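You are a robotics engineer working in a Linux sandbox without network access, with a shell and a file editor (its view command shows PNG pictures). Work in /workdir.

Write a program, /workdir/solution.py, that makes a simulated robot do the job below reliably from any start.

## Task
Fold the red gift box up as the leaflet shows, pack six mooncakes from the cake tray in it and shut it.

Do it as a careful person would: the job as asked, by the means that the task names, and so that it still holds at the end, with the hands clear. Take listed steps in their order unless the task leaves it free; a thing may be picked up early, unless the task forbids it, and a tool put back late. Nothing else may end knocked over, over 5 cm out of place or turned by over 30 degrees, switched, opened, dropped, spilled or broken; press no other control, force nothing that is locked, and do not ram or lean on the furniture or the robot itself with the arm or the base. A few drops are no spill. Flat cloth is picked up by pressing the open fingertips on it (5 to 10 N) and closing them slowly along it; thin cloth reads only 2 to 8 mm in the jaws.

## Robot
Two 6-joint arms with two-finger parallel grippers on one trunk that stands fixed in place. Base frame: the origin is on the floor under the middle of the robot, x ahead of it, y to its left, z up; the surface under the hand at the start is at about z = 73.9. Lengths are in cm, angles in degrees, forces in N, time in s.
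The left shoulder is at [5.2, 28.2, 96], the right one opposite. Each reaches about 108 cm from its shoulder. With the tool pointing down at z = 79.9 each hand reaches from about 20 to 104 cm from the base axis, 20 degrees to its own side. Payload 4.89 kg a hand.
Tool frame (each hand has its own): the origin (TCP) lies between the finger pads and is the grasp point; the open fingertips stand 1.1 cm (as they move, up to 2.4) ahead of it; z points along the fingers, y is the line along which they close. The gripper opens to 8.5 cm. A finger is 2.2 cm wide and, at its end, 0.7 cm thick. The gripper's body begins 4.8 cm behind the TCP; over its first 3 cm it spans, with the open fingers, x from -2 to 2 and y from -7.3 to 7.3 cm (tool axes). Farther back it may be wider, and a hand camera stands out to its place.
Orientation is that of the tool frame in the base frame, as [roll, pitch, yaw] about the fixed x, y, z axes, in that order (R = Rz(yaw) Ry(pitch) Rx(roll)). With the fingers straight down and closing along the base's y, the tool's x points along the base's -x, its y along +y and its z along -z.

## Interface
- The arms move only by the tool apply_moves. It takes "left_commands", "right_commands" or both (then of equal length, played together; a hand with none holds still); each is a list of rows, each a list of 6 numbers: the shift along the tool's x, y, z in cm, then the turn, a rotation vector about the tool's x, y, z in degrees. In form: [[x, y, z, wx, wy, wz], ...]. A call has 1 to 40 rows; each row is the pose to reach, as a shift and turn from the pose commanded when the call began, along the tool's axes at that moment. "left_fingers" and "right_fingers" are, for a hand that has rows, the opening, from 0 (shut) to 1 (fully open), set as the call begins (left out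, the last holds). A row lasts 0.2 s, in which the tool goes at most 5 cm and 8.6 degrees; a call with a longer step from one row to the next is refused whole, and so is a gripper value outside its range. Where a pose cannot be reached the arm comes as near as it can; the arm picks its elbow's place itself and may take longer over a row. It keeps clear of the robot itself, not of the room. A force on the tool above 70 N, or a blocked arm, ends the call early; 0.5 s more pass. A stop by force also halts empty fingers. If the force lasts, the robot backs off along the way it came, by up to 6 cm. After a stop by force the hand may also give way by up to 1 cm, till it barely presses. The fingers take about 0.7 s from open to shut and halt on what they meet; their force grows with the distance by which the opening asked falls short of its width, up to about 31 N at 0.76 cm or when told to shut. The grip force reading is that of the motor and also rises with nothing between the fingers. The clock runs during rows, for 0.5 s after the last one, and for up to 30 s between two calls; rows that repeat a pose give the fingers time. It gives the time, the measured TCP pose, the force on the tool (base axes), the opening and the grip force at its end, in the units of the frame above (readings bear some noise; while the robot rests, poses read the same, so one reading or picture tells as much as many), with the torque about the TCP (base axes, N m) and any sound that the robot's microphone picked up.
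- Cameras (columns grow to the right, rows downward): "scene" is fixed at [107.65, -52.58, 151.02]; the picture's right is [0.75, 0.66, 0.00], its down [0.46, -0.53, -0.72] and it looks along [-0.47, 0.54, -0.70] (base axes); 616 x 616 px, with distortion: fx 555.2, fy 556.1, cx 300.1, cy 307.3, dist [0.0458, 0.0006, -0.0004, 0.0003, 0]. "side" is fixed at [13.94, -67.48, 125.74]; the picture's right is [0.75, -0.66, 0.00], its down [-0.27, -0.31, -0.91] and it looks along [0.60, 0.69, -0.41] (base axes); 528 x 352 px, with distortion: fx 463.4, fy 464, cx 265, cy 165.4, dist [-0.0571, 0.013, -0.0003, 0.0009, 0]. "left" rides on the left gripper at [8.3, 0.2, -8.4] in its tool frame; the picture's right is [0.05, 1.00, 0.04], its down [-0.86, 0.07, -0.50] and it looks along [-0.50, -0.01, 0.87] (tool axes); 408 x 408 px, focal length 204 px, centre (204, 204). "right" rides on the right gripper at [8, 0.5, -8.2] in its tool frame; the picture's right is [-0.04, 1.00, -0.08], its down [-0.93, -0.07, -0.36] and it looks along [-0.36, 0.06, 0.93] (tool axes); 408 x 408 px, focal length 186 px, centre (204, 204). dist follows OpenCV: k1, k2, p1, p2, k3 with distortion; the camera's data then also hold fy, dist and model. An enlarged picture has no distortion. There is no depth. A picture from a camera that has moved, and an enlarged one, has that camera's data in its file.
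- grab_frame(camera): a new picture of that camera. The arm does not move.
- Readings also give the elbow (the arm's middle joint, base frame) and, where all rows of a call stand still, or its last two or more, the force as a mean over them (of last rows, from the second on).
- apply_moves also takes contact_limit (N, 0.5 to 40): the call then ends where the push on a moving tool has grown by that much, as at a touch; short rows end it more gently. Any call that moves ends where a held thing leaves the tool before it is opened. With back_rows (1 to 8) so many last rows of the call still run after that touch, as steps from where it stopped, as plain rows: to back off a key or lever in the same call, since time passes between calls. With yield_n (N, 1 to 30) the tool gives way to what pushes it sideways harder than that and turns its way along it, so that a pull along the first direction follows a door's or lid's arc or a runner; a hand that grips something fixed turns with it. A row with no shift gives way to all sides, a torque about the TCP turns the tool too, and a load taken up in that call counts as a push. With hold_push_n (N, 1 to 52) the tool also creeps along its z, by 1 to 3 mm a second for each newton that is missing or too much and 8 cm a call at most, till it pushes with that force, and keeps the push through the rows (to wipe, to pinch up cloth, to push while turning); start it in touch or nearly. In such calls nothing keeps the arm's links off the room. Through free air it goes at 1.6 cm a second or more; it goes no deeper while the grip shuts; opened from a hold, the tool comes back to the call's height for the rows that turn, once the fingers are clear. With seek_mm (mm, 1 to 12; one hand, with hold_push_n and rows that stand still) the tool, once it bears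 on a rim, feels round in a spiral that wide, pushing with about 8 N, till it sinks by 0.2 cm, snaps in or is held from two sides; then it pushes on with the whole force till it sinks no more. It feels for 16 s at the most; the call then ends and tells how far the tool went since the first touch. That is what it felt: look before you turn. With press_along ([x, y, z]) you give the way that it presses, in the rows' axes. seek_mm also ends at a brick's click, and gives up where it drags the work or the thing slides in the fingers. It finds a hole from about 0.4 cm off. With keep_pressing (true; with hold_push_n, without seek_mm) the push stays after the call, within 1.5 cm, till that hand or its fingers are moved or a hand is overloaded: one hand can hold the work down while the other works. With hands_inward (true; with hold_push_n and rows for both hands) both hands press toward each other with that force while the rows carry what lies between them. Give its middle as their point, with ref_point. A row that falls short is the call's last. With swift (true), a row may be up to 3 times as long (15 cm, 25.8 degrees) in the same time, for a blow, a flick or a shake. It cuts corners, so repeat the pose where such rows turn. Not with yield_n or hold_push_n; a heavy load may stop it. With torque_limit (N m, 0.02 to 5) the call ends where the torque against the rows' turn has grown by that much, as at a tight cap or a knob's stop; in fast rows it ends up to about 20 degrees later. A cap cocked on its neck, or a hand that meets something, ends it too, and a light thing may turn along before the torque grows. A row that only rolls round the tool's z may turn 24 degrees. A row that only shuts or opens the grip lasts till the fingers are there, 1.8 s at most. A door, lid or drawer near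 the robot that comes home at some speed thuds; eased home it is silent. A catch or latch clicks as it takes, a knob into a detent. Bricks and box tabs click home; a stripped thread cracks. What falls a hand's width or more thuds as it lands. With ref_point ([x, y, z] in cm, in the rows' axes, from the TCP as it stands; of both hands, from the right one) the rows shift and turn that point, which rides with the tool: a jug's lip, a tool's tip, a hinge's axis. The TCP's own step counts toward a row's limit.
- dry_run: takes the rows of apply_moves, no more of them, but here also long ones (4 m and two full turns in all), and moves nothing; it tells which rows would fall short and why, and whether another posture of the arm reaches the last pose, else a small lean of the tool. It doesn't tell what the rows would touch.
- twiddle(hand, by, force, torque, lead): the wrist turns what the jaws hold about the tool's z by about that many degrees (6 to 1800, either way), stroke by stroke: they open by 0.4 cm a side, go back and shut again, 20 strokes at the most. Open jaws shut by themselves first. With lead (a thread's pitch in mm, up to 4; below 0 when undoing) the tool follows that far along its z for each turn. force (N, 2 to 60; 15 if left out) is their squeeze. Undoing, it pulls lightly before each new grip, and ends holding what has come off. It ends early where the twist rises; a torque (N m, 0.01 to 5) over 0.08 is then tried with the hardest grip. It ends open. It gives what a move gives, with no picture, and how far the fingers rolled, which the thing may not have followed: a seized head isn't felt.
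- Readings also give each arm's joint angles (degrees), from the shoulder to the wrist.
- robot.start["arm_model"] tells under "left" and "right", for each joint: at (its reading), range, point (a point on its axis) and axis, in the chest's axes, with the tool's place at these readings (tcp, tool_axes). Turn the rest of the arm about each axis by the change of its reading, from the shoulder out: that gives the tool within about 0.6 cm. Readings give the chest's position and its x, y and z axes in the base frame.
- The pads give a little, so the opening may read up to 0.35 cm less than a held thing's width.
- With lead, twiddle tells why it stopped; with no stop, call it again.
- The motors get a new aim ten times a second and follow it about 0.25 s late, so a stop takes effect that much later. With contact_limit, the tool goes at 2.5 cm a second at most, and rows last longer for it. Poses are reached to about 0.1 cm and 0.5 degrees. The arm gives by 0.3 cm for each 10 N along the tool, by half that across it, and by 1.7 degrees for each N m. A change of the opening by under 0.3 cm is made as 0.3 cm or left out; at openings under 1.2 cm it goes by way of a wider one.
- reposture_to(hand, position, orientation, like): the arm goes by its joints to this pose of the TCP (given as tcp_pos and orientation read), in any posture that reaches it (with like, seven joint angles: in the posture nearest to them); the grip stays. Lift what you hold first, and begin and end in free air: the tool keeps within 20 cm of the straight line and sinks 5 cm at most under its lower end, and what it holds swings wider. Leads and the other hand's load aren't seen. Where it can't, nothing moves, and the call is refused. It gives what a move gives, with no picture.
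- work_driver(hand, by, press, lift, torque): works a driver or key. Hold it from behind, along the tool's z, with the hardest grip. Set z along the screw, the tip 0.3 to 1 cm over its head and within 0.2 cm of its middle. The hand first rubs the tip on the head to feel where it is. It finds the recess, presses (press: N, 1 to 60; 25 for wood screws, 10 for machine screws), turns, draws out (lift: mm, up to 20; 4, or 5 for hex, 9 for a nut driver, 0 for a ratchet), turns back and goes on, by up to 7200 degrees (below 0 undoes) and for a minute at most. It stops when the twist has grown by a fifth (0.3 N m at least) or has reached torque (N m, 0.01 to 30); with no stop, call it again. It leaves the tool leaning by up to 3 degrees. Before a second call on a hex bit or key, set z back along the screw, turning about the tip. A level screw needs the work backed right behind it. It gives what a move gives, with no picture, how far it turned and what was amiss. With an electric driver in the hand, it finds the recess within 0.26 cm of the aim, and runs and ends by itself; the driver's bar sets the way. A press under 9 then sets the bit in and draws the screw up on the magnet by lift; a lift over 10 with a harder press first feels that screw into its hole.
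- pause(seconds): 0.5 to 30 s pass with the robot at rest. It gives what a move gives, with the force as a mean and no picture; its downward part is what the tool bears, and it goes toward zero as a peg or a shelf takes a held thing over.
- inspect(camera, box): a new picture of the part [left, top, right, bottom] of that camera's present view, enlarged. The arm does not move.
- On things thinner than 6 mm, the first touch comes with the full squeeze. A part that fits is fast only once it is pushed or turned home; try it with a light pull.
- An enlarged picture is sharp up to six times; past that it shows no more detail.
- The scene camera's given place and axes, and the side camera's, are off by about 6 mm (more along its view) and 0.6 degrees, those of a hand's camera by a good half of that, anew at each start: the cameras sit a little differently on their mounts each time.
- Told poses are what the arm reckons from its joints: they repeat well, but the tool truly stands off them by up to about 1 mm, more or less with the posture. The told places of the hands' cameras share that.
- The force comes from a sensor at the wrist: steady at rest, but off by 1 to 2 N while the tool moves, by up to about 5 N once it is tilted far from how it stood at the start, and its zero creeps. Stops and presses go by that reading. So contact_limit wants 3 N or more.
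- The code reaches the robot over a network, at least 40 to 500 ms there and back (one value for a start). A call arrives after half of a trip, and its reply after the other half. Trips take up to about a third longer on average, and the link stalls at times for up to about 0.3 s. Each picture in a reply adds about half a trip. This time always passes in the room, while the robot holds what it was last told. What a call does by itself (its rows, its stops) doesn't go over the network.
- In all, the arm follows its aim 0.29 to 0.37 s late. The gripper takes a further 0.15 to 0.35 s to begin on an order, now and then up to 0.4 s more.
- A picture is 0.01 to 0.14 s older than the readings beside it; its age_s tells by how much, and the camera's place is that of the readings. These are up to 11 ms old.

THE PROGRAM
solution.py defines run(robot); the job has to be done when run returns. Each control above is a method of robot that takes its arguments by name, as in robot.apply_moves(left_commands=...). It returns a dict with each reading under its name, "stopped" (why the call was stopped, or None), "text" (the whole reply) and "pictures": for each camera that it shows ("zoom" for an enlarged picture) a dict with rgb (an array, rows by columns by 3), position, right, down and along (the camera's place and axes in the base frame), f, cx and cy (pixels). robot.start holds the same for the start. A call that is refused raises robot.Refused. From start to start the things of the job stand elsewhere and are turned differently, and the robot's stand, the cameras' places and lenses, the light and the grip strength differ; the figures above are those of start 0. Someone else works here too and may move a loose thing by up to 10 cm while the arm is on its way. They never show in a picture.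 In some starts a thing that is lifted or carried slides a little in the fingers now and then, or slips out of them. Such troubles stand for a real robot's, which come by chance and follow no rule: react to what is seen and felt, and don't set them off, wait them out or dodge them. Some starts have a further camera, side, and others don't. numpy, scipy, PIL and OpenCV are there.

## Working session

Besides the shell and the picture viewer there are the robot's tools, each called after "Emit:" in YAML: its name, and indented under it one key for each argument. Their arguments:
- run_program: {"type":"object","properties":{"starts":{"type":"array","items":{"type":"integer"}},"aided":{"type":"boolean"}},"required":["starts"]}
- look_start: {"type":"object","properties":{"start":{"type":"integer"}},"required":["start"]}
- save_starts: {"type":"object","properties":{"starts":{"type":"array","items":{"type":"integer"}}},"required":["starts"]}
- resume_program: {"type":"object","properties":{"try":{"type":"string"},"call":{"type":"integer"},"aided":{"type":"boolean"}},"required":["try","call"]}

Start 0 reads:
t: 0.0
left_tcp_pos: [71.09, 24.91, 97.37]
left_orientation: [-180.0, 0.0, 180.0]
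left_wrist_force: [0.0, 0.0, 0.0]
left_ft_torque: [0.0, 0.0, 0.0]
left_gripper_width: 8.52
left_finger_force: 0.0
left_joint angles: [3.2, 26.3, 0.0, 82.4, 108.7, 90.0, 3.2]
left_elbow: [24.7, 40.21, 134.1]
right_tcp_pos: [65.72, -41.83, 107.29]
right_orientation: [-180.0, 0.0, 180.0]
right_wrist_force: [0.0, 0.0, 0.0]
right_ft_torque: [0.0, 0.0, 0.0]
right_gripper_width: 8.52
right_finger_force: 0.0
right_joint angles: [-12.8, 12.9, 0.0, 85.9, 98.7, 90.0, -12.8]
right_elbow: [15.42, -43.4, 137.41]
chest position: [-0.02, -0.0, 96.01]
chest axes: [[1.0, 0.0, 0.0], [0.0, 1.0, 0.0], [0.0, 0.0, 1.0]]
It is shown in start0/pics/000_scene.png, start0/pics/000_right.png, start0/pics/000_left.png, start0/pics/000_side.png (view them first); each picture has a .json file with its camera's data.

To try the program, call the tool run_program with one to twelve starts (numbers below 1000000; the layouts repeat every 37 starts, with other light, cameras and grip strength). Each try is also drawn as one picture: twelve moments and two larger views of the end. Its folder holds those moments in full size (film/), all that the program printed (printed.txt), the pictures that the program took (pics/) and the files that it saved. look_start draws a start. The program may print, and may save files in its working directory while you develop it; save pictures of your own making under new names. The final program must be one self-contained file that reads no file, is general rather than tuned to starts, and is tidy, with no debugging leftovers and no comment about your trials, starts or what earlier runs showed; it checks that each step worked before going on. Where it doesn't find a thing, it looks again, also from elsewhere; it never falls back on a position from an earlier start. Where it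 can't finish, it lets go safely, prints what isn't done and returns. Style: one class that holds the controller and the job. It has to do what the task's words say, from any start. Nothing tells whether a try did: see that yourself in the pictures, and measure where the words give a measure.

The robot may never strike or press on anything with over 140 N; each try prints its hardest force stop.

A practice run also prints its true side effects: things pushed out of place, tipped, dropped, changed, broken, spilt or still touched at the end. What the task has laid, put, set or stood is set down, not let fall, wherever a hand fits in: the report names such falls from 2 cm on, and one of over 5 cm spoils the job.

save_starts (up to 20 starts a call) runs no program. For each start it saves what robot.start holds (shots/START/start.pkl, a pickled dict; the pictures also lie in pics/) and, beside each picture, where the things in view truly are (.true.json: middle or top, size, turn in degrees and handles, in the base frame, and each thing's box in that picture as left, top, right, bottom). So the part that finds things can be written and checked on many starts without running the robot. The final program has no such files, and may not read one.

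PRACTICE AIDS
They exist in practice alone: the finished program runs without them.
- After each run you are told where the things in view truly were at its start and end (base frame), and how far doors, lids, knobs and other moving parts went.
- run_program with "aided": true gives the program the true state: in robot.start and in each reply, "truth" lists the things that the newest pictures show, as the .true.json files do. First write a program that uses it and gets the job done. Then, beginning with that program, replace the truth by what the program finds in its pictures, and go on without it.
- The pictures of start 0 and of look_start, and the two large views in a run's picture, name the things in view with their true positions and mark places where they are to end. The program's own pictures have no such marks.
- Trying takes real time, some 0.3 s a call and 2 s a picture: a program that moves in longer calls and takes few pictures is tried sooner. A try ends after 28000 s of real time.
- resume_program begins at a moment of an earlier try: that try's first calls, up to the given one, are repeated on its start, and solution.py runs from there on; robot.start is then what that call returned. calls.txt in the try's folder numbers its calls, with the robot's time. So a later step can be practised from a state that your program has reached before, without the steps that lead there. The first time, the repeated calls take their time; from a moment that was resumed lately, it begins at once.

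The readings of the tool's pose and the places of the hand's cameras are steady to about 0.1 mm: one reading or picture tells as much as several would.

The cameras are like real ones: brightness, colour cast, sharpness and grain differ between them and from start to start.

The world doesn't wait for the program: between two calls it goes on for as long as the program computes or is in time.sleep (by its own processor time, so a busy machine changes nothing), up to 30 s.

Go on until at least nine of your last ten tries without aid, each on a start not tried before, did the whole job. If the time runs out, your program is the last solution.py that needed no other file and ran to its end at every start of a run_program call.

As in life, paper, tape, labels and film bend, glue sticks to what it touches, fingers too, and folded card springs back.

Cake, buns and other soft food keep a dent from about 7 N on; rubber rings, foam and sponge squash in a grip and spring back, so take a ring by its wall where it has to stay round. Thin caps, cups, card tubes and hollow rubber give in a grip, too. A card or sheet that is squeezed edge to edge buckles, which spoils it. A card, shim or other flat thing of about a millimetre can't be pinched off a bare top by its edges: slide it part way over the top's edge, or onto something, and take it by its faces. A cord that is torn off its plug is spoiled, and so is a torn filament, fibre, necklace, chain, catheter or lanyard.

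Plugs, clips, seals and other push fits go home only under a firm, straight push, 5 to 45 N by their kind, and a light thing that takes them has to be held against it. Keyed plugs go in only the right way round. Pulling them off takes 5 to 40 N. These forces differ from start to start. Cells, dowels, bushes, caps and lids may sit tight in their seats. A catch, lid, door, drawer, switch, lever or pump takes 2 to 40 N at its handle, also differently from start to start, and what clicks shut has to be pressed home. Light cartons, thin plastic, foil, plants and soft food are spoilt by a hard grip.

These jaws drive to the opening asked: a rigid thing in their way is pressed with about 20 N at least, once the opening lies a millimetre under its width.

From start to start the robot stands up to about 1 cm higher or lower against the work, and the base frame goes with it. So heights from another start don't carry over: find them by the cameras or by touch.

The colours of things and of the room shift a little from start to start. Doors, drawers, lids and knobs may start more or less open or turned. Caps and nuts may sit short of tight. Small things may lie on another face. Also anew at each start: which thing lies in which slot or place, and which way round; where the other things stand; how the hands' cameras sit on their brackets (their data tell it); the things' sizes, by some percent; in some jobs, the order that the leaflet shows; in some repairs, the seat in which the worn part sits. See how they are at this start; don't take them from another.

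```bash
cd /workdir && ls -laR . | head -50 && cat start0/pics/*.json
```

```text
.:
total 16
drwxr-xr-x  4 agent agent 4096 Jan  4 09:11 .
drwxr-xr-x 22 root  root  4096 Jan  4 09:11 ..
drwxr-xr-x  2 agent agent 4096 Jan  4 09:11 pics
drwxr-xr-x  3 agent agent 4096 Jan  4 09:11 start0

./pics:
total 8
drwxr-xr-x 2 agent agent 4096 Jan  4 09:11 .
drwxr-xr-x 4 agent agent 4096 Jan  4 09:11 ..

./start0:
total 12
drwxr-xr-x 3 agent agent 4096 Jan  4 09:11 .
drwxr-xr-x 4 agent agent 4096 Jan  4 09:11 ..
drwxr-xr-x 2 agent agent 4096 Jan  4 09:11 pics

./start0/pics:
total 1316
drwxr-xr-x 2 agent agent   4096 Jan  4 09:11 .
drwxr-xr-x 3 agent agent   4096 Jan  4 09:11 ..
-rw-r--r-- 1 agent agent    197 Jan  1  1970 000_left.json
-rw-r--r-- 1 agent agent 253061 Jan  1  1970 000_left.png
-rw-r--r-- 1 agent agent    197 Jan  1  1970 000_right.json
-rw-r--r-- 1 agent agent 261490 Jan  1  1970 000_right.png
-rw-r--r-- 1 agent agent    274 Jan  1  1970 000_scene.json
-rw-r--r-- 1 agent agent 536748 Jan  1  1970 000_scene.png
-rw-r--r-- 1 agent agent    275 Jan  1  1970 000_side.json
-rw-r--r-- 1 agent agent 264936 Jan  1  1970 000_side.png
{"position": [62.88, 25.14, 105.92], "right": [-0.0496, 0.9978, -0.0445], "down": [0.8655, 0.0652, 0.4967], "along": [0.4985, -0.0139, -0.8668], "f": 203.9, "cx": 204.0, "cy": 204.0, "age_s": 0.04}{"position": [57.73, -41.41, 115.43], "right": [0.0448, 0.9957, 0.0814], "down": [0.9305, -0.0712, 0.3592], "along": [0.3634, 0.0597, -0.9297], "f": 185.7, "cx": 204.0, "cy": 204.0, "age_s": 0.044}{"position": [107.65, -52.58, 151.02], "right": [0.7547, 0.656, 0.0], "down": [0.4585, -0.5274, -0.7153], "along": [-0.4692, 0.5398, -0.6988], "f": 555.2, "cx": 300.1, "cy": 307.3, "fy": 556.1, "dist": [0.0458, 0.0006, -0.0004, 0.0003, 0], "model": "radial",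 "age_s": 0.024}{"position": [13.94, -67.48, 125.74], "right": [0.7543, -0.6566, 0.0], "down": [-0.2682, -0.3081, -0.9128], "along": [0.5993, 0.6885, -0.4085], "f": 463.4, "cx": 265.0, "cy": 165.4, "fy": 464.0, "dist": [-0.0571, 0.013, -0.0003, 0.0009, 0], "model": "radial", "age_s": 0.033}
```

View /workdir/start0/pics/000_scene.png

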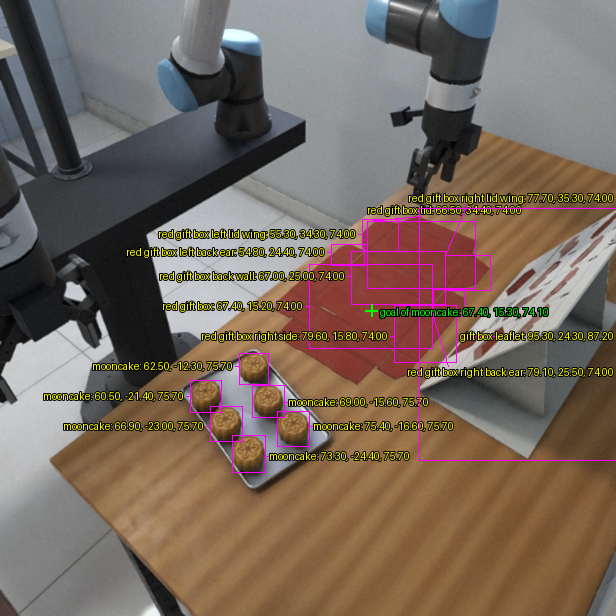

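View /workdir/start0/pics/000_right.png

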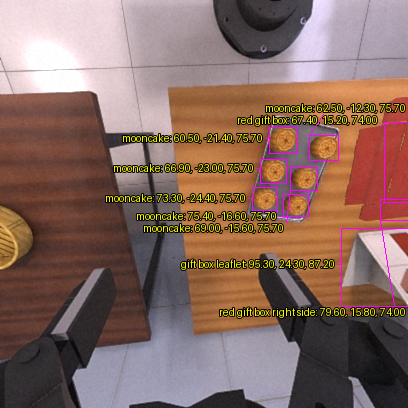

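View /workdir/start0/pics/000_left.png

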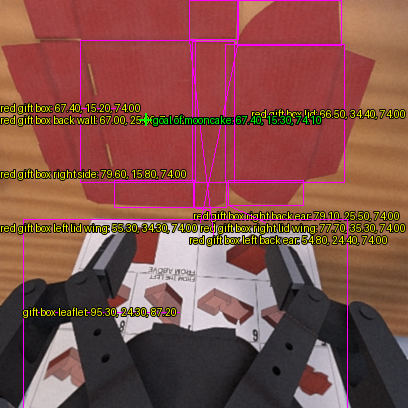

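View /workdir/start0/pics/000_side.png

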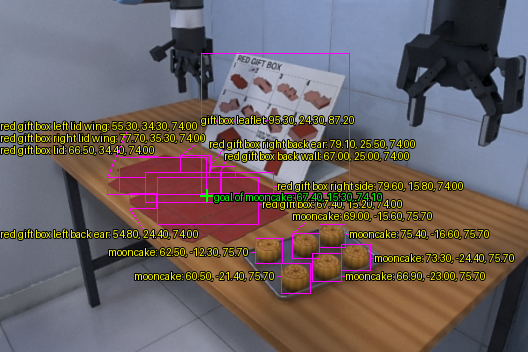

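Emit:
save_starts:
  starts: [0,1,2,3,4,5,6,7,8,9,10,11,12,13,14,15,16,17,18,19]

```text
shots/0: start.pkl, pics/000_scene.true.json, pics/000_right.true.json, pics/000_left.true.json, pics/000_side.true.json
shots/1: start.pkl, pics/000_scene.true.json, pics/000_right.true.json, pics/000_left.true.json, pics/000_side.true.json
shots/2: start.pkl, pics/000_scene.true.json, pics/000_right.true.json, pics/000_left.true.json, pics/000_side.true.json
shots/3: start.pkl, pics/000_scene.true.json, pics/000_right.true.json, pics/000_left.true.json, pics/000_side.true.json
shots/4: start.pkl, pics/000_scene.true.json, pics/000_right.true.json, pics/000_left.true.json, pics/000_side.true.json
shots/5: start.pkl, pics/000_scene.true.json, pics/000_right.true.json, pics/000_left.true.json, pics/000_side.true.json
shots/6: start.pkl, pics/000_scene.true.json, pics/000_right.true.json, pics/000_left.true.json, pics/000_side.true.json
shots/7: start.pkl, pics/000_scene.true.json, pics/000_right.true.json, pics/000_left.true.json, pics/000_side.true.json
shots/8: start.pkl, pics/000_scene.true.json, pics/000_right.true.json, pics/000_left.true.json, pics/000_side.true.json
shots/9: start.pkl, pics/000_scene.true.json, pics/000_right.true.json, pics/000_left.true.json, pics/000_side.true.json
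shots/10: start.pkl, pics/000_scene.true.json, pics/000_right.true.json, pics/000_left.true.json, pics/000_side.true.json
shots/11: start.pkl, pics/000_scene.true.json, pics/000_right.true.json, pics/000_left.true.json, pics/000_side.true.json
shots/12: start.pkl, pics/000_scene.true.json, pics/000_right.true.json, pics/000_left.true.json, pics/000_side.true.json
shots/13: start.pkl, pics/000_scene.true.json, pics/000_right.true.json, pics/000_left.true.json, pics/000_side.true.json
shots/14: start.pkl, pics/000_scene.true.json, pics/000_right.true.json, pics/000_left.true.json, pics/000_side.true.json
shots/15: start.pkl, pics/000_scene.true.json, pics/000_right.true.json, pics/000_left.true.json, pics/000_side.true.json
shots/16: start.pkl, pics/000_scene.true.json, pics/000_right.true.json, pics/000_left.true.json, pics/000_side.true.json
shots/17: start.pkl, pics/000_scene.true.json, pics/000_right.true.json, pics/000_left.true.json, pics/000_side.true.json
shots/18: start.pkl, pics/000_scene.true.json, pics/000_right.true.json, pics/000_left.true.json, pics/000_side.true.json
shots/19: start.pkl, pics/000_scene.true.json, pics/000_right.true.json, pics/000_left.true.json, pics/000_side.true.json
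```

```bash
cd /workdir && ls -R shots | head -40; cat shots/0/pics/*left*.true.json; nproc; free -g; python -V; pip list 2>/dev/null | head -80
```

```text
shots:
0
1
10
11
12
13
14
15
16
17
18
19
2
3
4
5
6
7
8
9

shots/0:
pics
start.pkl

shots/0/pics:
000_left.json
000_left.png
000_left.true.json
000_right.json
000_right.png
000_right.true.json
000_scene.json
000_scene.png
000_scene.true.json
000_side.json
000_side.png
000_side.true.json

{"time_s": 0.0, "things": [{"name": "red gift box", "centre": [67.4, 15.2, 74.0], "size": [19.2, 14.4, 0.2], "yaw": 3.0, "tilt": 0, "foot_top_z": [73.9, 74.1], "box": [80, 40, 195, 182]}, {"name": "mooncake", "centre": [66.9, -23.0, 75.7], "size": [4.9, 4.9, 2.7], "yaw": -58.0, "tilt": 0, "foot_top_z": [74.4, 77.1]}, {"name": "red gift box inside", "top": [67.4, 15.3, 74.1], "size": [16.6, 11.1], "yaw": 3.0}, {"name": "mooncake", "centre": [73.3, -24.4, 75.7], "size": [4.9, 4.9, 2.7], "yaw": -155.0, "tilt": 0, "foot_top_z": [74.4, 77.1]}, {"name": "mooncake", "centre": [62.5, -12.3, 75.7], "size": [4.9, 4.9, 2.7], "yaw": 74.0, "tilt": 0, "foot_top_z": [74.4, 77.1]}, {"name": "mooncake", "centre": [60.5, -21.4, 75.7], "size": [4.9, 4.9, 2.7], "yaw": 23.0, "tilt": 0, "foot_top_z": [74.4, 77.1]}, {"name": "mooncake", "centre": [75.4, -16.6, 75.7], "size": [4.9, 4.9, 2.7], "yaw": -60.0, "tilt": 0, "foot_top_z": [74.4, 77.1]}, {"name": "mooncake", "centre": [69.0, -15.6, 75.7], "size": [4.9, 4.9, 2.7], "yaw": 54.0, "tilt": 0, "foot_top_z": [74.4, 77.1]}, {"name": "red gift box back wall", "centre": [67.0, 25.0, 74.0], "moves": "turns", "axis": [1.0, 0.05, 0.0], "pivot": [67.1, 22.4, 74.0], "now": -0.0, "shut_open": [90.0, 0.0], "box": [192, 41, 234, 182]}, {"name": "red gift box right back ear", "centre": [79.1, 25.5, 74.0], "handles": [[78.6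, 27.6, 74.0]], "moves": "turns", "axis": [1.0, 0.05, 0.0], "pivot": [79.3, 22.7, 74.0], "now": 0.0, "shut_open": [90.0, 0.0], "box": [193, 182, 226, 207]}, {"name": "red gift box lid", "centre": [66.5, 34.4, 74.0], "moves": "turns", "axis": [1.0, 0.05, 0.0], "pivot": [66.8, 27.6, 74.0], "now": 0.0, "shut_open": [90.0, 0.0], "box": [225, 44, 344, 182]}, {"name": "red gift box right lid wing", "centre": [77.7, 35.3, 74.0], "handles": [[79.4, 36.7, 74.0]], "moves": "turns", "axis": [0.05, -1.0, 0.0], "pivot": [75.8, 34.9, 74.0], "now": 0.0, "shut_open": [90.0, 0.0], "box": [228, 180, 303, 205]}, {"name": "red gift box right side", "centre": [79.6, 15.8, 74.0], "moves": "turns", "axis": [0.05, -1.0, 0.0], "pivot": [77.0, 15.6, 74.0], "now": 0.0, "shut_open": [90.0, 0.0], "box": [114, 180, 194, 207]}, {"name": "gift box leaflet", "centre": [95.3, 24.3, 87.2], "size": [42.0, 19.3, 26.5], "yaw": -89.0, "tilt": 0, "foot_top_z": [73.9, 100.5], "box": [23, 219, 347, 408]}, {"name": "red gift box left back ear", "centre": [54.8, 24.4, 74.0], "handles": [[55.8, 26.5, 74.0]], "moves": "turns", "axis": [1.0, 0.05, 0.0], "pivot": [54.9, 21.6, 74.0], "now": 0.0, "shut_open": [90.0, 0.0], "box": [189, 0, 238, 39]}, {"name": "red gift box left lid wing", "centre": [55.3, 34.3, 74.0], "handles": [[53.5, 35.4, 74.0]], "moves": "turns", "axis": [-0.05, 1.0, 0.0], "pivot": [57.3, 34.0, 74.0], "now": 0.0, "shut_open": [90.0, 0.0], "box": [237, 0, 341, 45]}]}2
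               total        used        free      shared  buff/cache   available
Mem:               3           0           3           0           0           3
Swap:              0           0           0
Python 3.13.15
```

```bash
cd /workdir && python -c "
import pickle,json
s=pickle.load(open('shots/0/start.pkl','rb'))
for k,v in s.items():
    if k=='pictures':
        for c,p in v.items(): print(c,{a:(b if a!='rgb' else b.shape) for a,b in p.items()})
    else: print(k,v)
for c in ['scene','side','right']:
  d=json.load(open(f'shots/0/pics/000_{c}.true.json'))
  print(c)
  for t in d['things']: 
    if t['name']!='mooncake': print(t)
"
python -c "
import cv2,scipy,numpy,PIL;print(cv2.__version__,scipy.__version__,numpy.__version__,PIL.__version__)
import importlib
for m in ['matplotlib','mujoco','numba','skimage','sklearn','torch']:
    try: importlib.import_module(m);print(m,'ok')
    except Exception as e: print(m,'no')
"; which gcc g++ cc
```

```text
stopped None
text t: 0.0
left_tcp_pos: [71.09, 24.91, 97.37]
left_orientation: [-180.0, 0.0, 180.0]
left_wrist_force: [0.0, 0.0, 0.0]
left_ft_torque: [0.0, 0.0, 0.0]
left_gripper_width: 8.52
left_finger_force: 0.0
left_joint angles: [3.2, 26.3, 0.0, 82.4, 108.7, 90.0, 3.2]
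left_elbow: [24.7, 40.21, 134.1]
right_tcp_pos: [65.72, -41.83, 107.29]
right_orientation: [-180.0, 0.0, 180.0]
right_wrist_force: [0.0, 0.0, 0.0]
right_ft_torque: [0.0, 0.0, 0.0]
right_gripper_width: 8.52
right_finger_force: 0.0
right_joint angles: [-12.8, 12.9, 0.0, 85.9, 98.7, 90.0, -12.8]
right_elbow: [15.42, -43.4, 137.41]
chest position: [-0.02, -0.0, 96.01]
chest axes: [[1.0, 0.0, 0.0], [0.0, 1.0, 0.0], [0.0, 0.0, 1.0]]
t 0.0
left_tcp_pos [71.09, 24.91, 97.37]
left_orientation [-180.0, 0.0, 180.0]
left_wrist_force [0.0, 0.0, 0.0]
left_ft_torque [0.0, 0.0, 0.0]
left_gripper_width 8.52
left_finger_force 0.0
left_joint angles [3.2, 26.3, 0.0, 82.4, 108.7, 90.0, 3.2]
left_elbow [24.7, 40.21, 134.1]
right_tcp_pos [65.72, -41.83, 107.29]
right_orientation [-180.0, 0.0, 180.0]
right_wrist_force [0.0, 0.0, 0.0]
right_ft_torque [0.0, 0.0, 0.0]
right_gripper_width 8.52
right_finger_force 0.0
right_joint angles [-12.8, 12.9, 0.0, 85.9, 98.7, 90.0, -12.8]
right_elbow [15.42, -43.4, 137.41]
chest position [-0.02, -0.0, 96.01]
chest axes [[1.0, 0.0, 0.0], [0.0, 1.0, 0.0], [0.0, 0.0, 1.0]]
scene {'position': array([107.65, -52.58, 151.02]), 'right': array([0.7547, 0.656 , 0.    ]), 'down': array([ 0.4585, -0.5274, -0.7153]), 'along': array([-0.4692,  0.5398, -0.6988]), 'f': 555.2, 'cx': 300.1, 'cy': 307.3, 'fy': 556.1, 'dist': array([ 0.0458,  0.0006, -0.0004,  0.0003,  0.    ]), 'model': 'radial', 'age_s': 0.024, 'rgb': (616, 616, 3)}
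right {'position': array([ 57.73, -41.41, 115.43]), 'right': array([0.0448, 0.9957, 0.0814]), 'down': array([ 0.9305, -0.0712,  0.3592]), 'along': array([ 0.3634,  0.0597, -0.9297]), 'f': 185.7, 'cx': 204.0, 'cy': 204.0, 'age_s': 0.044, 'rgb': (408, 408, 3)}
left {'position': array([ 62.88,  25.14, 105.92]), 'right': array([-0.0496,  0.9978, -0.0445]), 'down': array([0.8655, 0.0652, 0.4967]), 'along': array([ 0.4985, -0.0139, -0.8668]), 'f': 203.9, 'cx': 204.0, 'cy': 204.0, 'age_s': 0.04, 'rgb': (408, 408, 3)}
side {'position': array([ 13.94, -67.48, 125.74]), 'right': array([ 0.7543, -0.6566,  0.    ]), 'down': array([-0.2682, -0.3081, -0.9128]), 'along': array([ 0.5993,  0.6885, -0.4085]), 'f': 463.4, 'cx': 265.0, 'cy': 165.4, 'fy': 464.0, 'dist': array([-0.0571,  0.013 , -0.0003,  0.0009,  0.    ]), 'model': 'radial', 'age_s': 0.033, 'rgb': (352, 528, 3)}
arm_model {'left': {'at': [3.21, 26.25, 0.0, 82.39, 108.67, 89.99, 3.21], 'range': [[-170.0, 170.0], [-95.0, 112.0], [0.0, 0.0], [2.0, 164.0], [-66.0, 273.0], [-170.0, 170.0], [-175.0, 175.0]], 'point': [[6.0, 42.0, 0.0], [5.23, 28.22, 0.0], [5.23, 28.22, 0.0], [24.73, 40.25, 38.12], [61.81, 38.16, 25.58], [61.1, 25.48, 25.58], [71.09, 24.92, 15.59]], 'axis': [[0.0, 0.0, -1.0], [0.0561, 0.9984, 0.0], [0.0, 0.0, 0.0], [0.0561, 0.9984, 0.0], [-0.0561, -0.9984, 0.0], [0.9984, -0.0561, 0.0004], [-0.0004, 0.0001, 1.0]], 'slides': [False, False, False, False, False, False, False], 'tcp': [71.1, 24.92, 1.38], 'tool_axes': [[-1.0, 0.0001, -0.0004], [0.0001, 1.0, -0.0001], [0.0004, -0.0001, -1.0]]}, 'right': {'at': [-12.79, 12.86, 0.0, 85.86, 98.69, 89.98, -12.77], 'range': [[-170.0, 170.0], [-95.0, 112.0], [0.0, 0.0], [2.0, 164.0], [-66.0, 273.0], [-170.0, 170.0], [-175.0, 175.0]], 'point': [[6.0, -42.0, 0.0], [9.05, -28.54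, 0.0], [9.05, -28.54, 0.0], [15.38, -43.41, 41.43], [53.17, -51.99, 35.49], [55.98, -39.6, 35.49], [65.72, -41.81, 25.49]], 'axis': [[0.0, 0.0, 1.0], [0.2213, 0.9752, 0.0], [0.0, 0.0, 0.0], [0.2213, 0.9752, 0.0], [-0.2213, -0.9752, 0.0], [-0.9752, 0.2213, 0.0005], [-0.0004, 0.0004, -1.0]], 'slides': [False, False, False, False, False, False, False], 'tcp': [65.72, -41.81, 11.29], 'tool_axes': [[-1.0, 0.0003, 0.0004], [0.0003, 1.0, 0.0004], [-0.0004, 0.0004, -1.0]]}}
scene
{'name': 'red gift box', 'centre': [67.4, 15.2, 74.0], 'size': [19.2, 14.4, 0.2], 'yaw': 3.0, 'tilt': 0, 'foot_top_z': [73.9, 74.1], 'box': [309, 264, 432, 348]}
{'name': 'red gift box inside', 'top': [67.4, 15.3, 74.1], 'size': [16.6, 11.1], 'yaw': 3.0}
{'name': 'red gift box back wall', 'centre': [67.0, 25.0, 74.0], 'moves': 'turns', 'axis': [1.0, 0.05, 0.0], 'pivot': [67.1, 22.4, 74.0], 'now': -0.0, 'shut_open': [90.0, 0.0], 'box': [351, 251, 445, 304]}
{'name': 'red gift box right back ear', 'centre': [79.1, 25.5, 74.0], 'handles': [[78.6, 27.6, 74.0]], 'moves': 'turns', 'axis': [1.0, 0.05, 0.0], 'pivot': [79.3, 22.7, 74.0], 'now': 0.0, 'shut_open': [90.0, 0.0], 'box': [433, 289, 464, 316]}
{'name': 'red gift box lid', 'centre': [66.5, 34.4, 74.0], 'moves': 'turns', 'axis': [1.0, 0.05, 0.0], 'pivot': [66.8, 27.6, 74.0], 'now': 0.0, 'shut_open': [90.0, 0.0], 'box': [367, 221, 475, 288]}
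{'name': 'red gift box right lid wing', 'centre': [77.7, 35.3, 74.0], 'handles': [[79.4, 36.7, 74.0]], 'moves': 'turns', 'axis': [0.05, -1.0, 0.0], 'pivot': [75.8, 34.9, 74.0], 'now': 0.0, 'shut_open': [90.0, 0.0], 'box': [445, 255, 490, 290]}
{'name': 'red gift box right side', 'centre': [79.6, 15.8, 74.0], 'moves': 'turns', 'axis': [0.05, -1.0, 0.0], 'pivot': [77.0, 15.6, 74.0], 'now': 0.0, 'shut_open': [90.0, 0.0], 'box': [394, 305, 456, 362]}
{'name': 'gift box leaflet', 'centre': [95.3, 24.3, 87.2], 'size': [42.0, 19.3, 26.5], 'yaw': -89.0, 'tilt': 0, 'foot_top_z': [73.9, 100.5], 'box': [419, 208, 621, 460]}
{'name': 'red gift box left back ear', 'centre': [54.8, 24.4, 74.0], 'handles': [[55.8, 26.5, 74.0]], 'moves': 'turns', 'axis': [1.0, 0.05, 0.0], 'pivot': [54.9, 21.6, 74.0], 'now': 0.0, 'shut_open': [90.0, 0.0], 'box': [331, 244, 364, 265]}
{'name': 'red gift box left lid wing', 'centre': [55.3, 34.3, 74.0], 'handles': [[53.5, 35.4, 74.0]], 'moves': 'turns', 'axis': [-0.05, 1.0, 0.0], 'pivot': [57.3, 34.0, 74.0], 'now': 0.0, 'shut_open': [90.0, 0.0], 'box': [362, 219, 398, 251]}
side
{'name': 'red gift box', 'centre': [67.4, 15.2, 74.0], 'size': [19.2, 14.4, 0.2], 'yaw': 3.0, 'tilt': 0, 'foot_top_z': [73.9, 74.1], 'box': [157, 177, 258, 224]}
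{'name': 'red gift box inside', 'top': [67.4, 15.3, 74.1], 'size': [16.6, 11.1], 'yaw': 3.0}
{'name': 'red gift box back wall', 'centre': [67.0, 25.0, 74.0], 'moves': 'turns', 'axis': [1.0, 0.05, 0.0], 'pivot': [67.1, 22.4, 74.0], 'now': -0.0, 'shut_open': [90.0, 0.0], 'box': [145, 172, 220, 202]}
{'name': 'red gift box right back ear', 'centre': [79.1, 25.5, 74.0], 'handles': [[78.6, 27.6, 74.0]], 'moves': 'turns', 'axis': [1.0, 0.05, 0.0], 'pivot': [79.3, 22.7, 74.0], 'now': 0.0, 'shut_open': [90.0, 0.0], 'box': [209, 166, 235, 177]}
{'name': 'red gift box lid', 'centre': [66.5, 34.4, 74.0], 'moves': 'turns', 'axis': [1.0, 0.05, 0.0], 'pivot': [66.8, 27.6, 74.0], 'now': 0.0, 'shut_open': [90.0, 0.0], 'box': [119, 157, 206, 194]}
{'name': 'red gift box right lid wing', 'centre': [77.7, 35.3, 74.0], 'handles': [[79.4, 36.7, 74.0]], 'moves': 'turns', 'axis': [0.05, -1.0, 0.0], 'pivot': [75.8, 34.9, 74.0], 'now': 0.0, 'shut_open': [90.0, 0.0], 'box': [180, 155, 210, 172]}
{'name': 'red gift box right side', 'centre': [79.6, 15.8, 74.0], 'moves': 'turns', 'axis': [0.05, -1.0, 0.0], 'pivot': [77.0, 15.6, 74.0], 'now': 0.0, 'shut_open': [90.0, 0.0], 'box': [221, 172, 273, 195]}
{'name': 'gift box leaflet', 'centre': [95.3, 24.3, 87.2], 'size': [42.0, 19.3, 26.5], 'yaw': -89.0, 'tilt': 0, 'foot_top_z': [73.9, 100.5], 'box': [201, 53, 349, 193]}
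{'name': 'red gift box left back ear', 'centre': [54.8, 24.4, 74.0], 'handles': [[55.8, 26.5, 74.0]], 'moves': 'turns', 'axis': [1.0, 0.05, 0.0], 'pivot': [54.9, 21.6, 74.0], 'now': 0.0, 'shut_open': [90.0, 0.0], 'box': [129, 193, 156, 208]}
{'name': 'red gift box left lid wing', 'centre': [55.3, 34.3, 74.0], 'handles': [[53.5, 35.4, 74.0]], 'moves': 'turns', 'axis': [-0.05, 1.0, 0.0], 'pivot': [57.3, 34.0, 74.0], 'now': 0.0, 'shut_open': [90.0, 0.0], 'box': [107, 177, 145, 194]}
right
{'name': 'red gift box', 'centre': [67.4, 15.2, 74.0], 'size': [19.2, 14.4, 0.2], 'yaw': 3.0, 'tilt': 0, 'foot_top_z': [73.9, 74.1], 'box': [384, 122, 408, 202]}
{'name': 'red gift box inside', 'top': [67.4, 15.3, 74.1], 'size': [16.6, 11.1], 'yaw': 3.0}
{'name': 'red gift box back wall', 'centre': [67.0, 25.0, 74.0], 'moves': 'turns', 'axis': [1.0, 0.05, 0.0], 'pivot': [67.1, 22.4, 74.0], 'now': -0.0, 'shut_open': [90.0, 0.0]}
{'name': 'red gift box right back ear', 'centre': [79.1, 25.5, 74.0], 'handles': [[78.6, 27.6, 74.0]], 'moves': 'turns', 'axis': [1.0, 0.05, 0.0], 'pivot': [79.3, 22.7, 74.0], 'now': 0.0, 'shut_open': [90.0, 0.0]}
{'name': 'red gift box lid', 'centre': [66.5, 34.4, 74.0], 'moves': 'turns', 'axis': [1.0, 0.05, 0.0], 'pivot': [66.8, 27.6, 74.0], 'now': 0.0, 'shut_open': [90.0, 0.0]}
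{'name': 'red gift box right lid wing', 'centre': [77.7, 35.3, 74.0], 'handles': [[79.4, 36.7, 74.0]], 'moves': 'turns', 'axis': [0.05, -1.0, 0.0], 'pivot': [75.8, 34.9, 74.0], 'now': 0.0, 'shut_open': [90.0, 0.0]}
{'name': 'red gift box right side', 'centre': [79.6, 15.8, 74.0], 'moves': 'turns', 'axis': [0.05, -1.0, 0.0], 'pivot': [77.0, 15.6, 74.0], 'now': 0.0, 'shut_open': [90.0, 0.0], 'box': [380, 199, 408, 220]}
{'name': 'gift box leaflet', 'centre': [95.3, 24.3, 87.2], 'size': [42.0, 19.3, 26.5], 'yaw': -89.0, 'tilt': 0, 'foot_top_z': [73.9, 100.5], 'box': [341, 228, 408, 306]}
{'name': 'red gift box left back ear', 'centre': [54.8, 24.4, 74.0], 'handles': [[55.8, 26.5, 74.0]], 'moves': 'turns', 'axis': [1.0, 0.05, 0.0], 'pivot': [54.9, 21.6, 74.0], 'now': 0.0, 'shut_open': [90.0, 0.0]}
{'name': 'red gift box left lid wing', 'centre': [55.3, 34.3, 74.0], 'handles': [[53.5, 35.4, 74.0]], 'moves': 'turns', 'axis': [-0.05, 1.0, 0.0], 'pivot': [57.3, 34.0, 74.0], 'now': 0.0, 'shut_open': [90.0, 0.0]}
4.12.0 1.16.1 2.3.5 12.3.0
matplotlib no
mujoco ok
numba no
skimage no
sklearn no
torch nowhich: no gcc in (/usr/local/sbin:/usr/local/bin:/usr/sbin:/usr/bin:/sbin:/bin)
which: no g++ in (/usr/local/sbin:/usr/local/bin:/usr/sbin:/usr/bin:/sbin:/bin)
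which: no cc in (/usr/local/sbin:/usr/local/bin:/usr/sbin:/usr/bin:/sbin:/bin)
```

```bash
cd /workdir && mkdir -p v && python -c "
from PIL import Image
ims=[Image.open(f'shots/{i}/pics/000_scene.png') for i in range(12)]
W=Image.new('RGB',(616*4,616*3))
for i,im in enumerate(ims): W.paste(im,(616*(i%4),616*(i//4)))
W.resize((1848,1386)).save('v/scenes.png')
print([im.size for im in ims])
"
```

```text
[(616, 616), (616, 616), (616, 616), (616, 616), (616, 616), (616, 616), (616, 616), (616, 616), (616, 616), (616, 616), (616, 616), (616, 616)]
```

View /workdir/v/scenes.png

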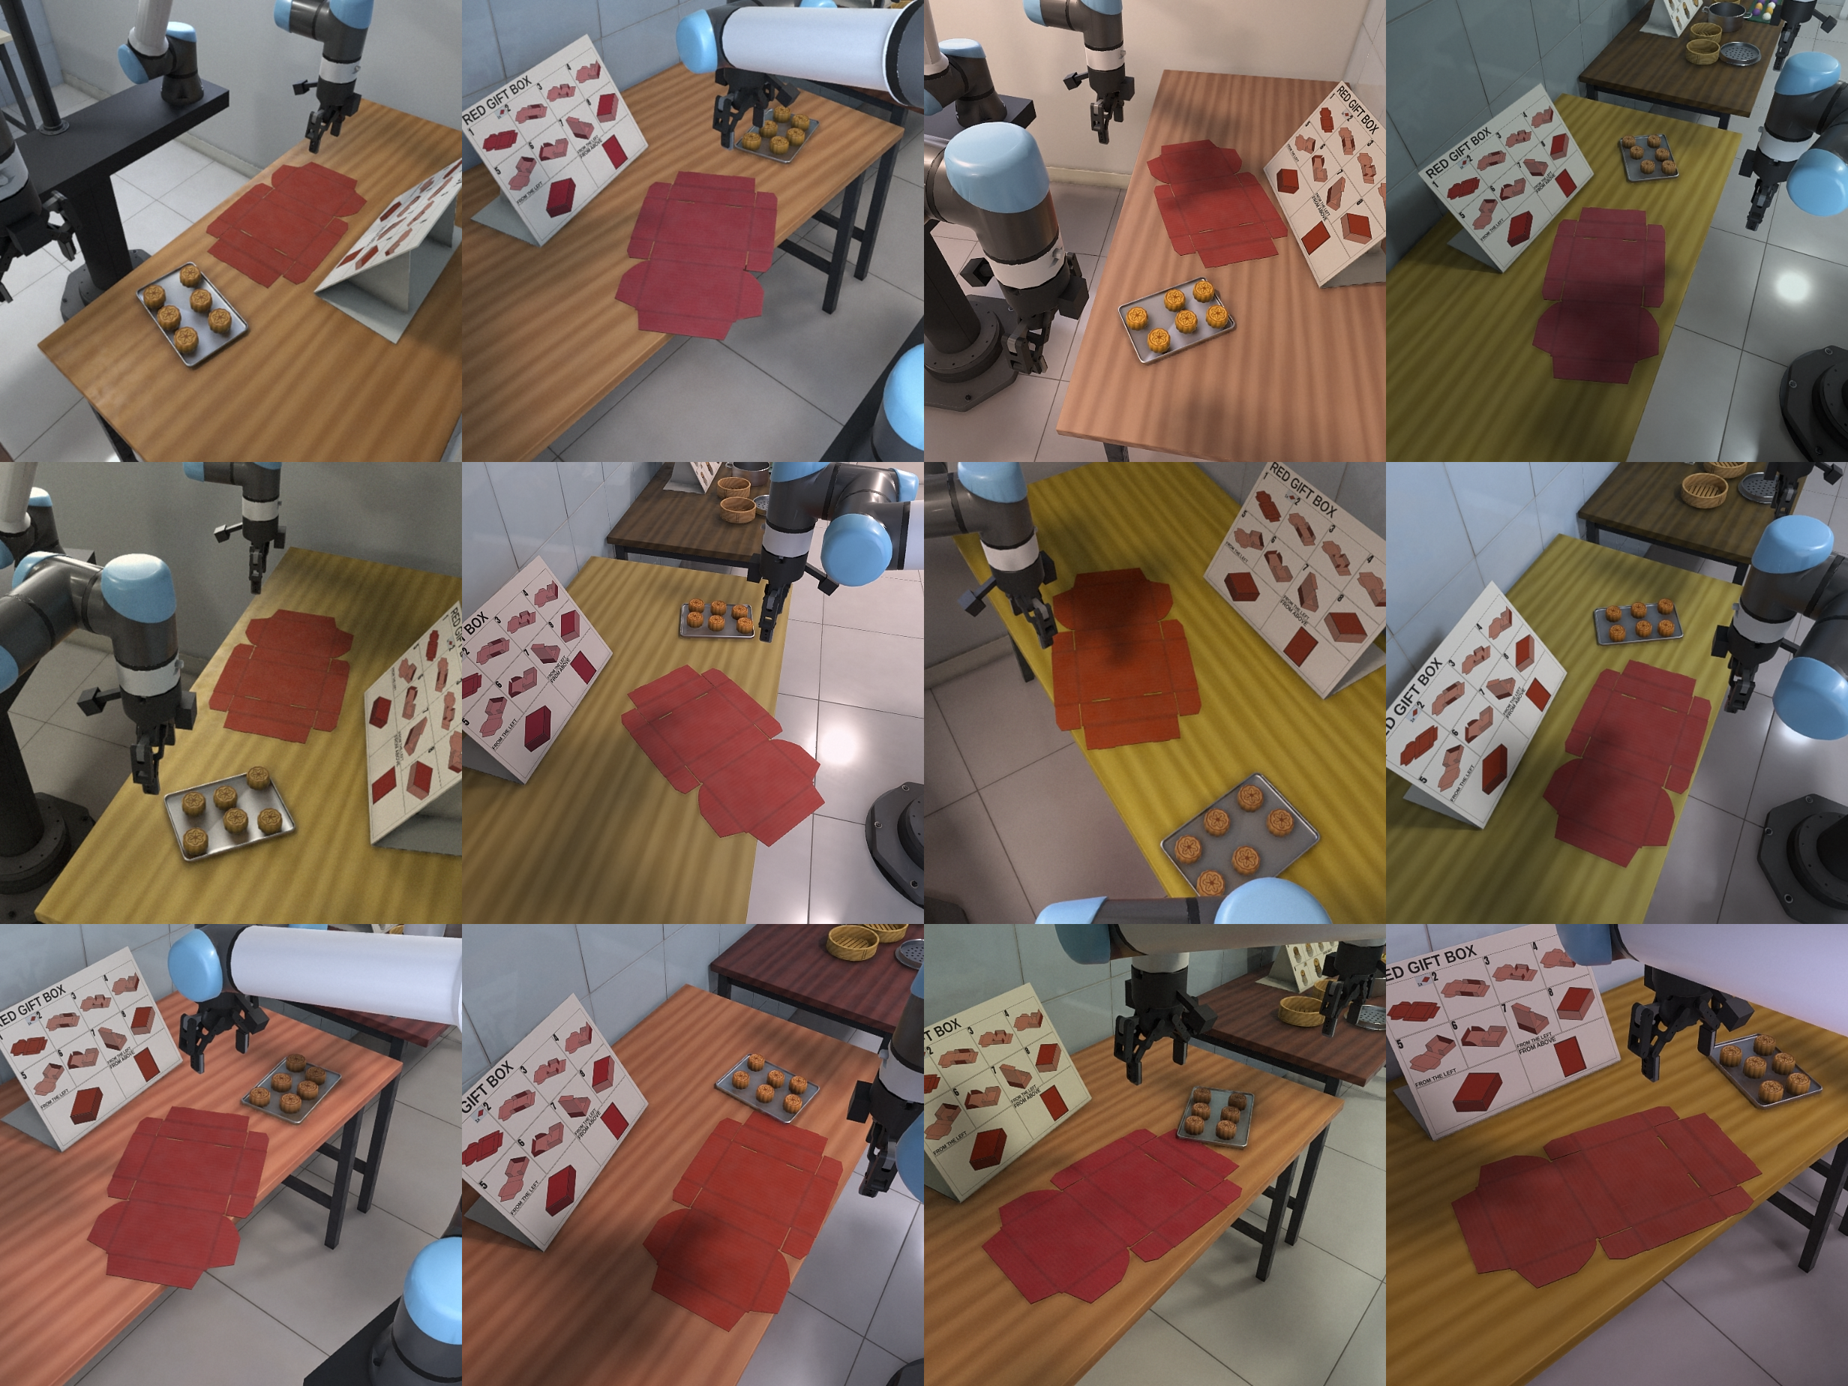

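```bash
cd /workdir && cat > solution.py <<'EOF'
import numpy as np, time
from PIL import Image
def run(robot):
    print([m for m in dir(robot) if not m.startswith('_')])
    for i,b in enumerate([[0,0,360,360],[0,60,120,180],[80,20,200,140],[170,0,290,120],[0,120,120,240],[80,90,200,210],[170,60,290,180],[60,150,200,290],[170,120,290,240]]):
        r=robot.inspect(camera='scene',box=b)
        p=r['pictures']['zoom']
        print({k:(v if k!='rgb' else v.shape) for k,v in p.items()})
        Image.fromarray(p['rgb']).save(f'z{i}.png')
    print(r['text'])
    print(r.keys())
EOF
```

```text
(no output)
```

Emit:
run_program:
  starts: [11]
  aided: true

```text
start 11: the program ran to its end; ended at 4 s after 9 calls; force stops 0; side effects: none; picture: runs/002_start11/film.png
truly, at the start (base frame, cm): red gift box middle [75.2, 16.1, 75.0], turned -12.0 degrees; mooncake middle [87.6, -27.7, 76.7], turned -164.0 degrees; red gift box inside top [75.2, 16.2, 75.1], turned -12.0 degrees; mooncake middle [83.3, -19.9, 76.7], turned 35.0 degrees; mooncake middle [80.6, -25.5, 76.7], turned -76.0 degrees; mooncake middle [89.2, -19.1, 76.7], turned 76.0 degrees; mooncake middle [75.7, -16.1, 76.7], turned 82.0 degrees; mooncake middle [74.1, -22.2, 76.7], turned -125.0 degrees; red gift box left side middle [63.2, 18.6, 75.0], turned to 0.0 degrees (shut 90.0, open 0.0); red gift box left front ear middle [61.2, 8.9, 75.0], turned to -0.0 degrees (shut 90.0, open 0.0); red gift box left back ear middle [65.2, 28.1, 75.0], turned to 0.0 degrees (shut 90.0, open 0.0); red gift box front wall middle [73.2, 6.4, 75.0], turned to -0.0 degrees (shut 90.0, open 0.0); red gift box back wall middle [77.2, 25.7, 75.0], turned to -0.0 degrees (shut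 90.0, open 0.0); red gift box wall top middle [72.6, 3.7, 75.0], turned to -0.0 degrees (shut 90.0, open 0.0); red gift box inner wall middle [72.0, 0.9, 75.0], turned to -0.0 degrees (shut 90.0, open 0.0); red gift box left lid wing middle [68.2, 37.6, 75.0], turned to 0.0 degrees (shut 90.0, open 0.0)
truly, at the end (base frame, cm): red gift box middle [75.2, 16.1, 75.0], turned -12.0 degrees; mooncake middle [87.6, -27.7, 76.7], turned -164.0 degrees; red gift box inside top [75.2, 16.2, 75.1], turned -12.0 degrees; mooncake middle [83.3, -19.9, 76.7], turned 35.0 degrees; mooncake middle [80.6, -25.5, 76.7], turned -76.0 degrees; mooncake middle [89.2, -19.1, 76.7], turned 76.0 degrees; mooncake middle [75.7, -16.1, 76.7], turned 82.0 degrees; mooncake middle [74.1, -22.2, 76.7], turned -125.0 degrees; red gift box left side middle [63.2, 18.6, 75.0], turned to 0.0 degrees (shut 90.0, open 0.0); red gift box left front ear middle [61.2, 8.9, 75.0], turned to -0.0 degrees (shut 90.0, open 0.0); red gift box left back ear middle [65.2, 28.1, 75.0], turned to 0.0 degrees (shut 90.0, open 0.0); red gift box front wall middle [73.2, 6.4, 75.0], turned to -0.0 degrees (shut 90.0, open 0.0); red gift box back wall middle [77.2, 25.7, 75.0], turned to -0.0 degrees (shut 90.0, open 0.0); red gift box wall top middle [72.6, 3.7, 75.0], turned to -0.0 degrees (shut 90.0, open 0.0); red gift box inner wall middle [72.0, 0.9, 75.0], turned to -0.0 degrees (shut 90.0, open 0.0); red gift box left lid wing middle [68.2, 37.6, 75.0], turned to 0.0 degrees (shut 90.0, open 0.0)
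truly, parts that move: red gift box left side turns from 90 (shut) to 0 (open) degrees: 0 at the start, 0 to 0 on the way, 0 at the end; red gift box left front ear turns from 90 (shut) to 0 (open) degrees: -0 at the start, -0 to -0 on the way, -0 at the end; red gift box left back ear turns from 90 (shut) to 0 (open) degrees: 0 at the start, 0 to 0 on the way, 0 at the end; red gift box front wall turns from 90 (shut) to 0 (open) degrees: -0 at the start, -0 to -0 on the way, -0 at the end; red gift box back wall turns from 90 (shut) to 0 (open) degrees: -0 at the start, -0 to -0 on the way, -0 at the end; red gift box wall top turns from 90 (shut) to 0 (open) degrees: -0 at the start, -0 to -0 on the way, -0 at the end; red gift box inner wall turns from 90 (shut) to 0 (open) degrees: -0 at the start, -0 to -0 on the way, -0 at the end; red gift box left lid wing turns from 90 (shut) to 0 (open) degrees: 0 at the start, 0 to 0 on the way, 0 at the end
['Refused', 'start']
{'position': array([ 21.07,  62.83, 144.75]), 'right': array([-0.6232, -0.7821,  0.    ]), 'down': array([-0.5353,  0.4265, -0.7291]), 'along': array([ 0.5702, -0.4543, -0.6844]), 'f': 1334.3, 'cx': 544.3, 'cy': 538.6, 'age_s': 0.086, 'rgb': (616, 616, 3)}
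{'position': array([ 21.07,  62.83, 144.75]), 'right': array([-0.6232, -0.7821,  0.    ]), 'down': array([-0.5353,  0.4265, -0.7291]), 'along': array([ 0.5702, -0.4543, -0.6844]), 'f': 3988.2, 'cx': 1623.5, 'cy': 1301.3, 'age_s': 0.068, 'rgb': (616, 616, 3)}
{'position': array([ 21.07,  62.83, 144.75]), 'right': array([-0.6232, -0.7821,  0.    ]), 'down': array([-0.5353,  0.4265, -0.7291]), 'along': array([ 0.5702, -0.4543, -0.6844]), 'f': 3990.9, 'cx': 1216.4, 'cy': 1505.3, 'age_s': 0.051, 'rgb': (616, 616, 3)}
{'position': array([ 21.07,  62.83, 144.75]), 'right': array([-0.6232, -0.7821,  0.    ]), 'down': array([-0.5353,  0.4265, -0.7291]), 'along': array([ 0.5702, -0.4543, -0.6844]), 'f': 3999.2, 'cx': 758.6, 'cy': 1609.3, 'age_s': 0.08, 'rgb': (616, 616, 3)}
{'position': array([ 21.07,  62.83, 144.75]), 'right': array([-0.6232, -0.7821,  0.    ]), 'down': array([-0.5353,  0.4265, -0.7291]), 'along': array([ 0.5702, -0.4543, -0.6844]), 'f': 3999.2, 'cx': 1626.3, 'cy': 996.7, 'age_s': 0.053, 'rgb': (616, 616, 3)}
{'position': array([ 21.07,  62.83, 144.75]), 'right': array([-0.6232, -0.7821,  0.    ]), 'down': array([-0.5353,  0.4265, -0.7291]), 'along': array([ 0.5702, -0.4543, -0.6844]), 'f': 4007.5, 'cx': 1219.1, 'cy': 1150.9, 'age_s': 0.082, 'rgb': (616, 616, 3)}
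{'position': array([ 21.07,  62.83, 144.75]), 'right': array([-0.6232, -0.7821,  0.    ]), 'down': array([-0.5353,  0.4265, -0.7291]), 'along': array([ 0.5702, -0.4543, -0.6844]), 'f': 4010.3, 'cx': 759.5, 'cy': 1304.4, 'age_s': 0.064, 'rgb': (616, 616, 3)}
{'position': array([ 21.07,  62.83, 144.75]), 'right': array([-0.6232, -0.7821,  0.    ]), 'down': array([-0.5353,  0.4265, -0.7291]), 'along': array([ 0.5702, -0.4543, -0.6844]), 'f': 3440.8, 'cx': 1133.8, 'cy': 724.0, 'age_s': 0.094, 'rgb': (616, 616, 3)}
{'position': array([ 21.07,  62.83, 144.75]), 'right': array([-0.6232, -0.7821,  0.    ]), 'down': array([-0.5353,  0.4265, -0.7291]), 'along': array([ 0.5702, -0.4543, -0.6844]), 'f': 4018.7, 'cx': 760.2, 'cy': 998.5, 'age_s': 0.066, 'rgb': (616, 616, 3)}
5.11 times; it has an f, cx and cy of its own
dict_keys(['stopped', 'text', '5.11 times; it has an f, cx and cy of its own', 'truth', 'pictures'])
```

```bash
cd /workdir && ls -R runs | head -60; cat runs/002_start11/calls.txt; python -c "
from PIL import Image
ims=[Image.open(f'runs/002_start11/z{i}.png') for i in range(9)]
W=Image.new('RGB',(616*3,616*3))
for i,im in enumerate(ims): W.paste(im,(616*(i%3),616*(i//3)))
W.save('v/leaf.png')
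"
```

```text
runs:
002_start11

runs/002_start11:
calls.txt
film
film.png
pics
printed.txt
solution.py
z0.png
z1.png
z2.png
z3.png
z4.png
z5.png
z6.png
z7.png
z8.png

runs/002_start11/film:
00_0s.png
01_0s.png
02_0s.png
03_0s.png
04_0s.png
05_0s.png
06_4s.png
07_4s.png
08_4s.png
09_4s.png
10_4s.png
11_4s.png

runs/002_start11/pics:
000_left.json
000_left.png
000_right.json
000_right.png
000_scene.json
000_scene.png
000_side.json
000_side.png
001_zoom.json
001_zoom.png
002_zoom.json
002_zoom.png
003_zoom.json
003_zoom.png
004_zoom.json
004_zoom.png
005_zoom.json
005_zoom.png
006_zoom.json
006_zoom.png
007_zoom.json
007_zoom.png
008_zoom.json
008_zoom.png
009_zoom.json
1 0.1 s inspect
2 0.6 s inspect
3 1.0 s inspect
4 1.4 s inspect
5 1.9 s inspect
6 2.3 s inspect
7 2.8 s inspect
8 3.2 s inspect
9 3.6 s inspect
```

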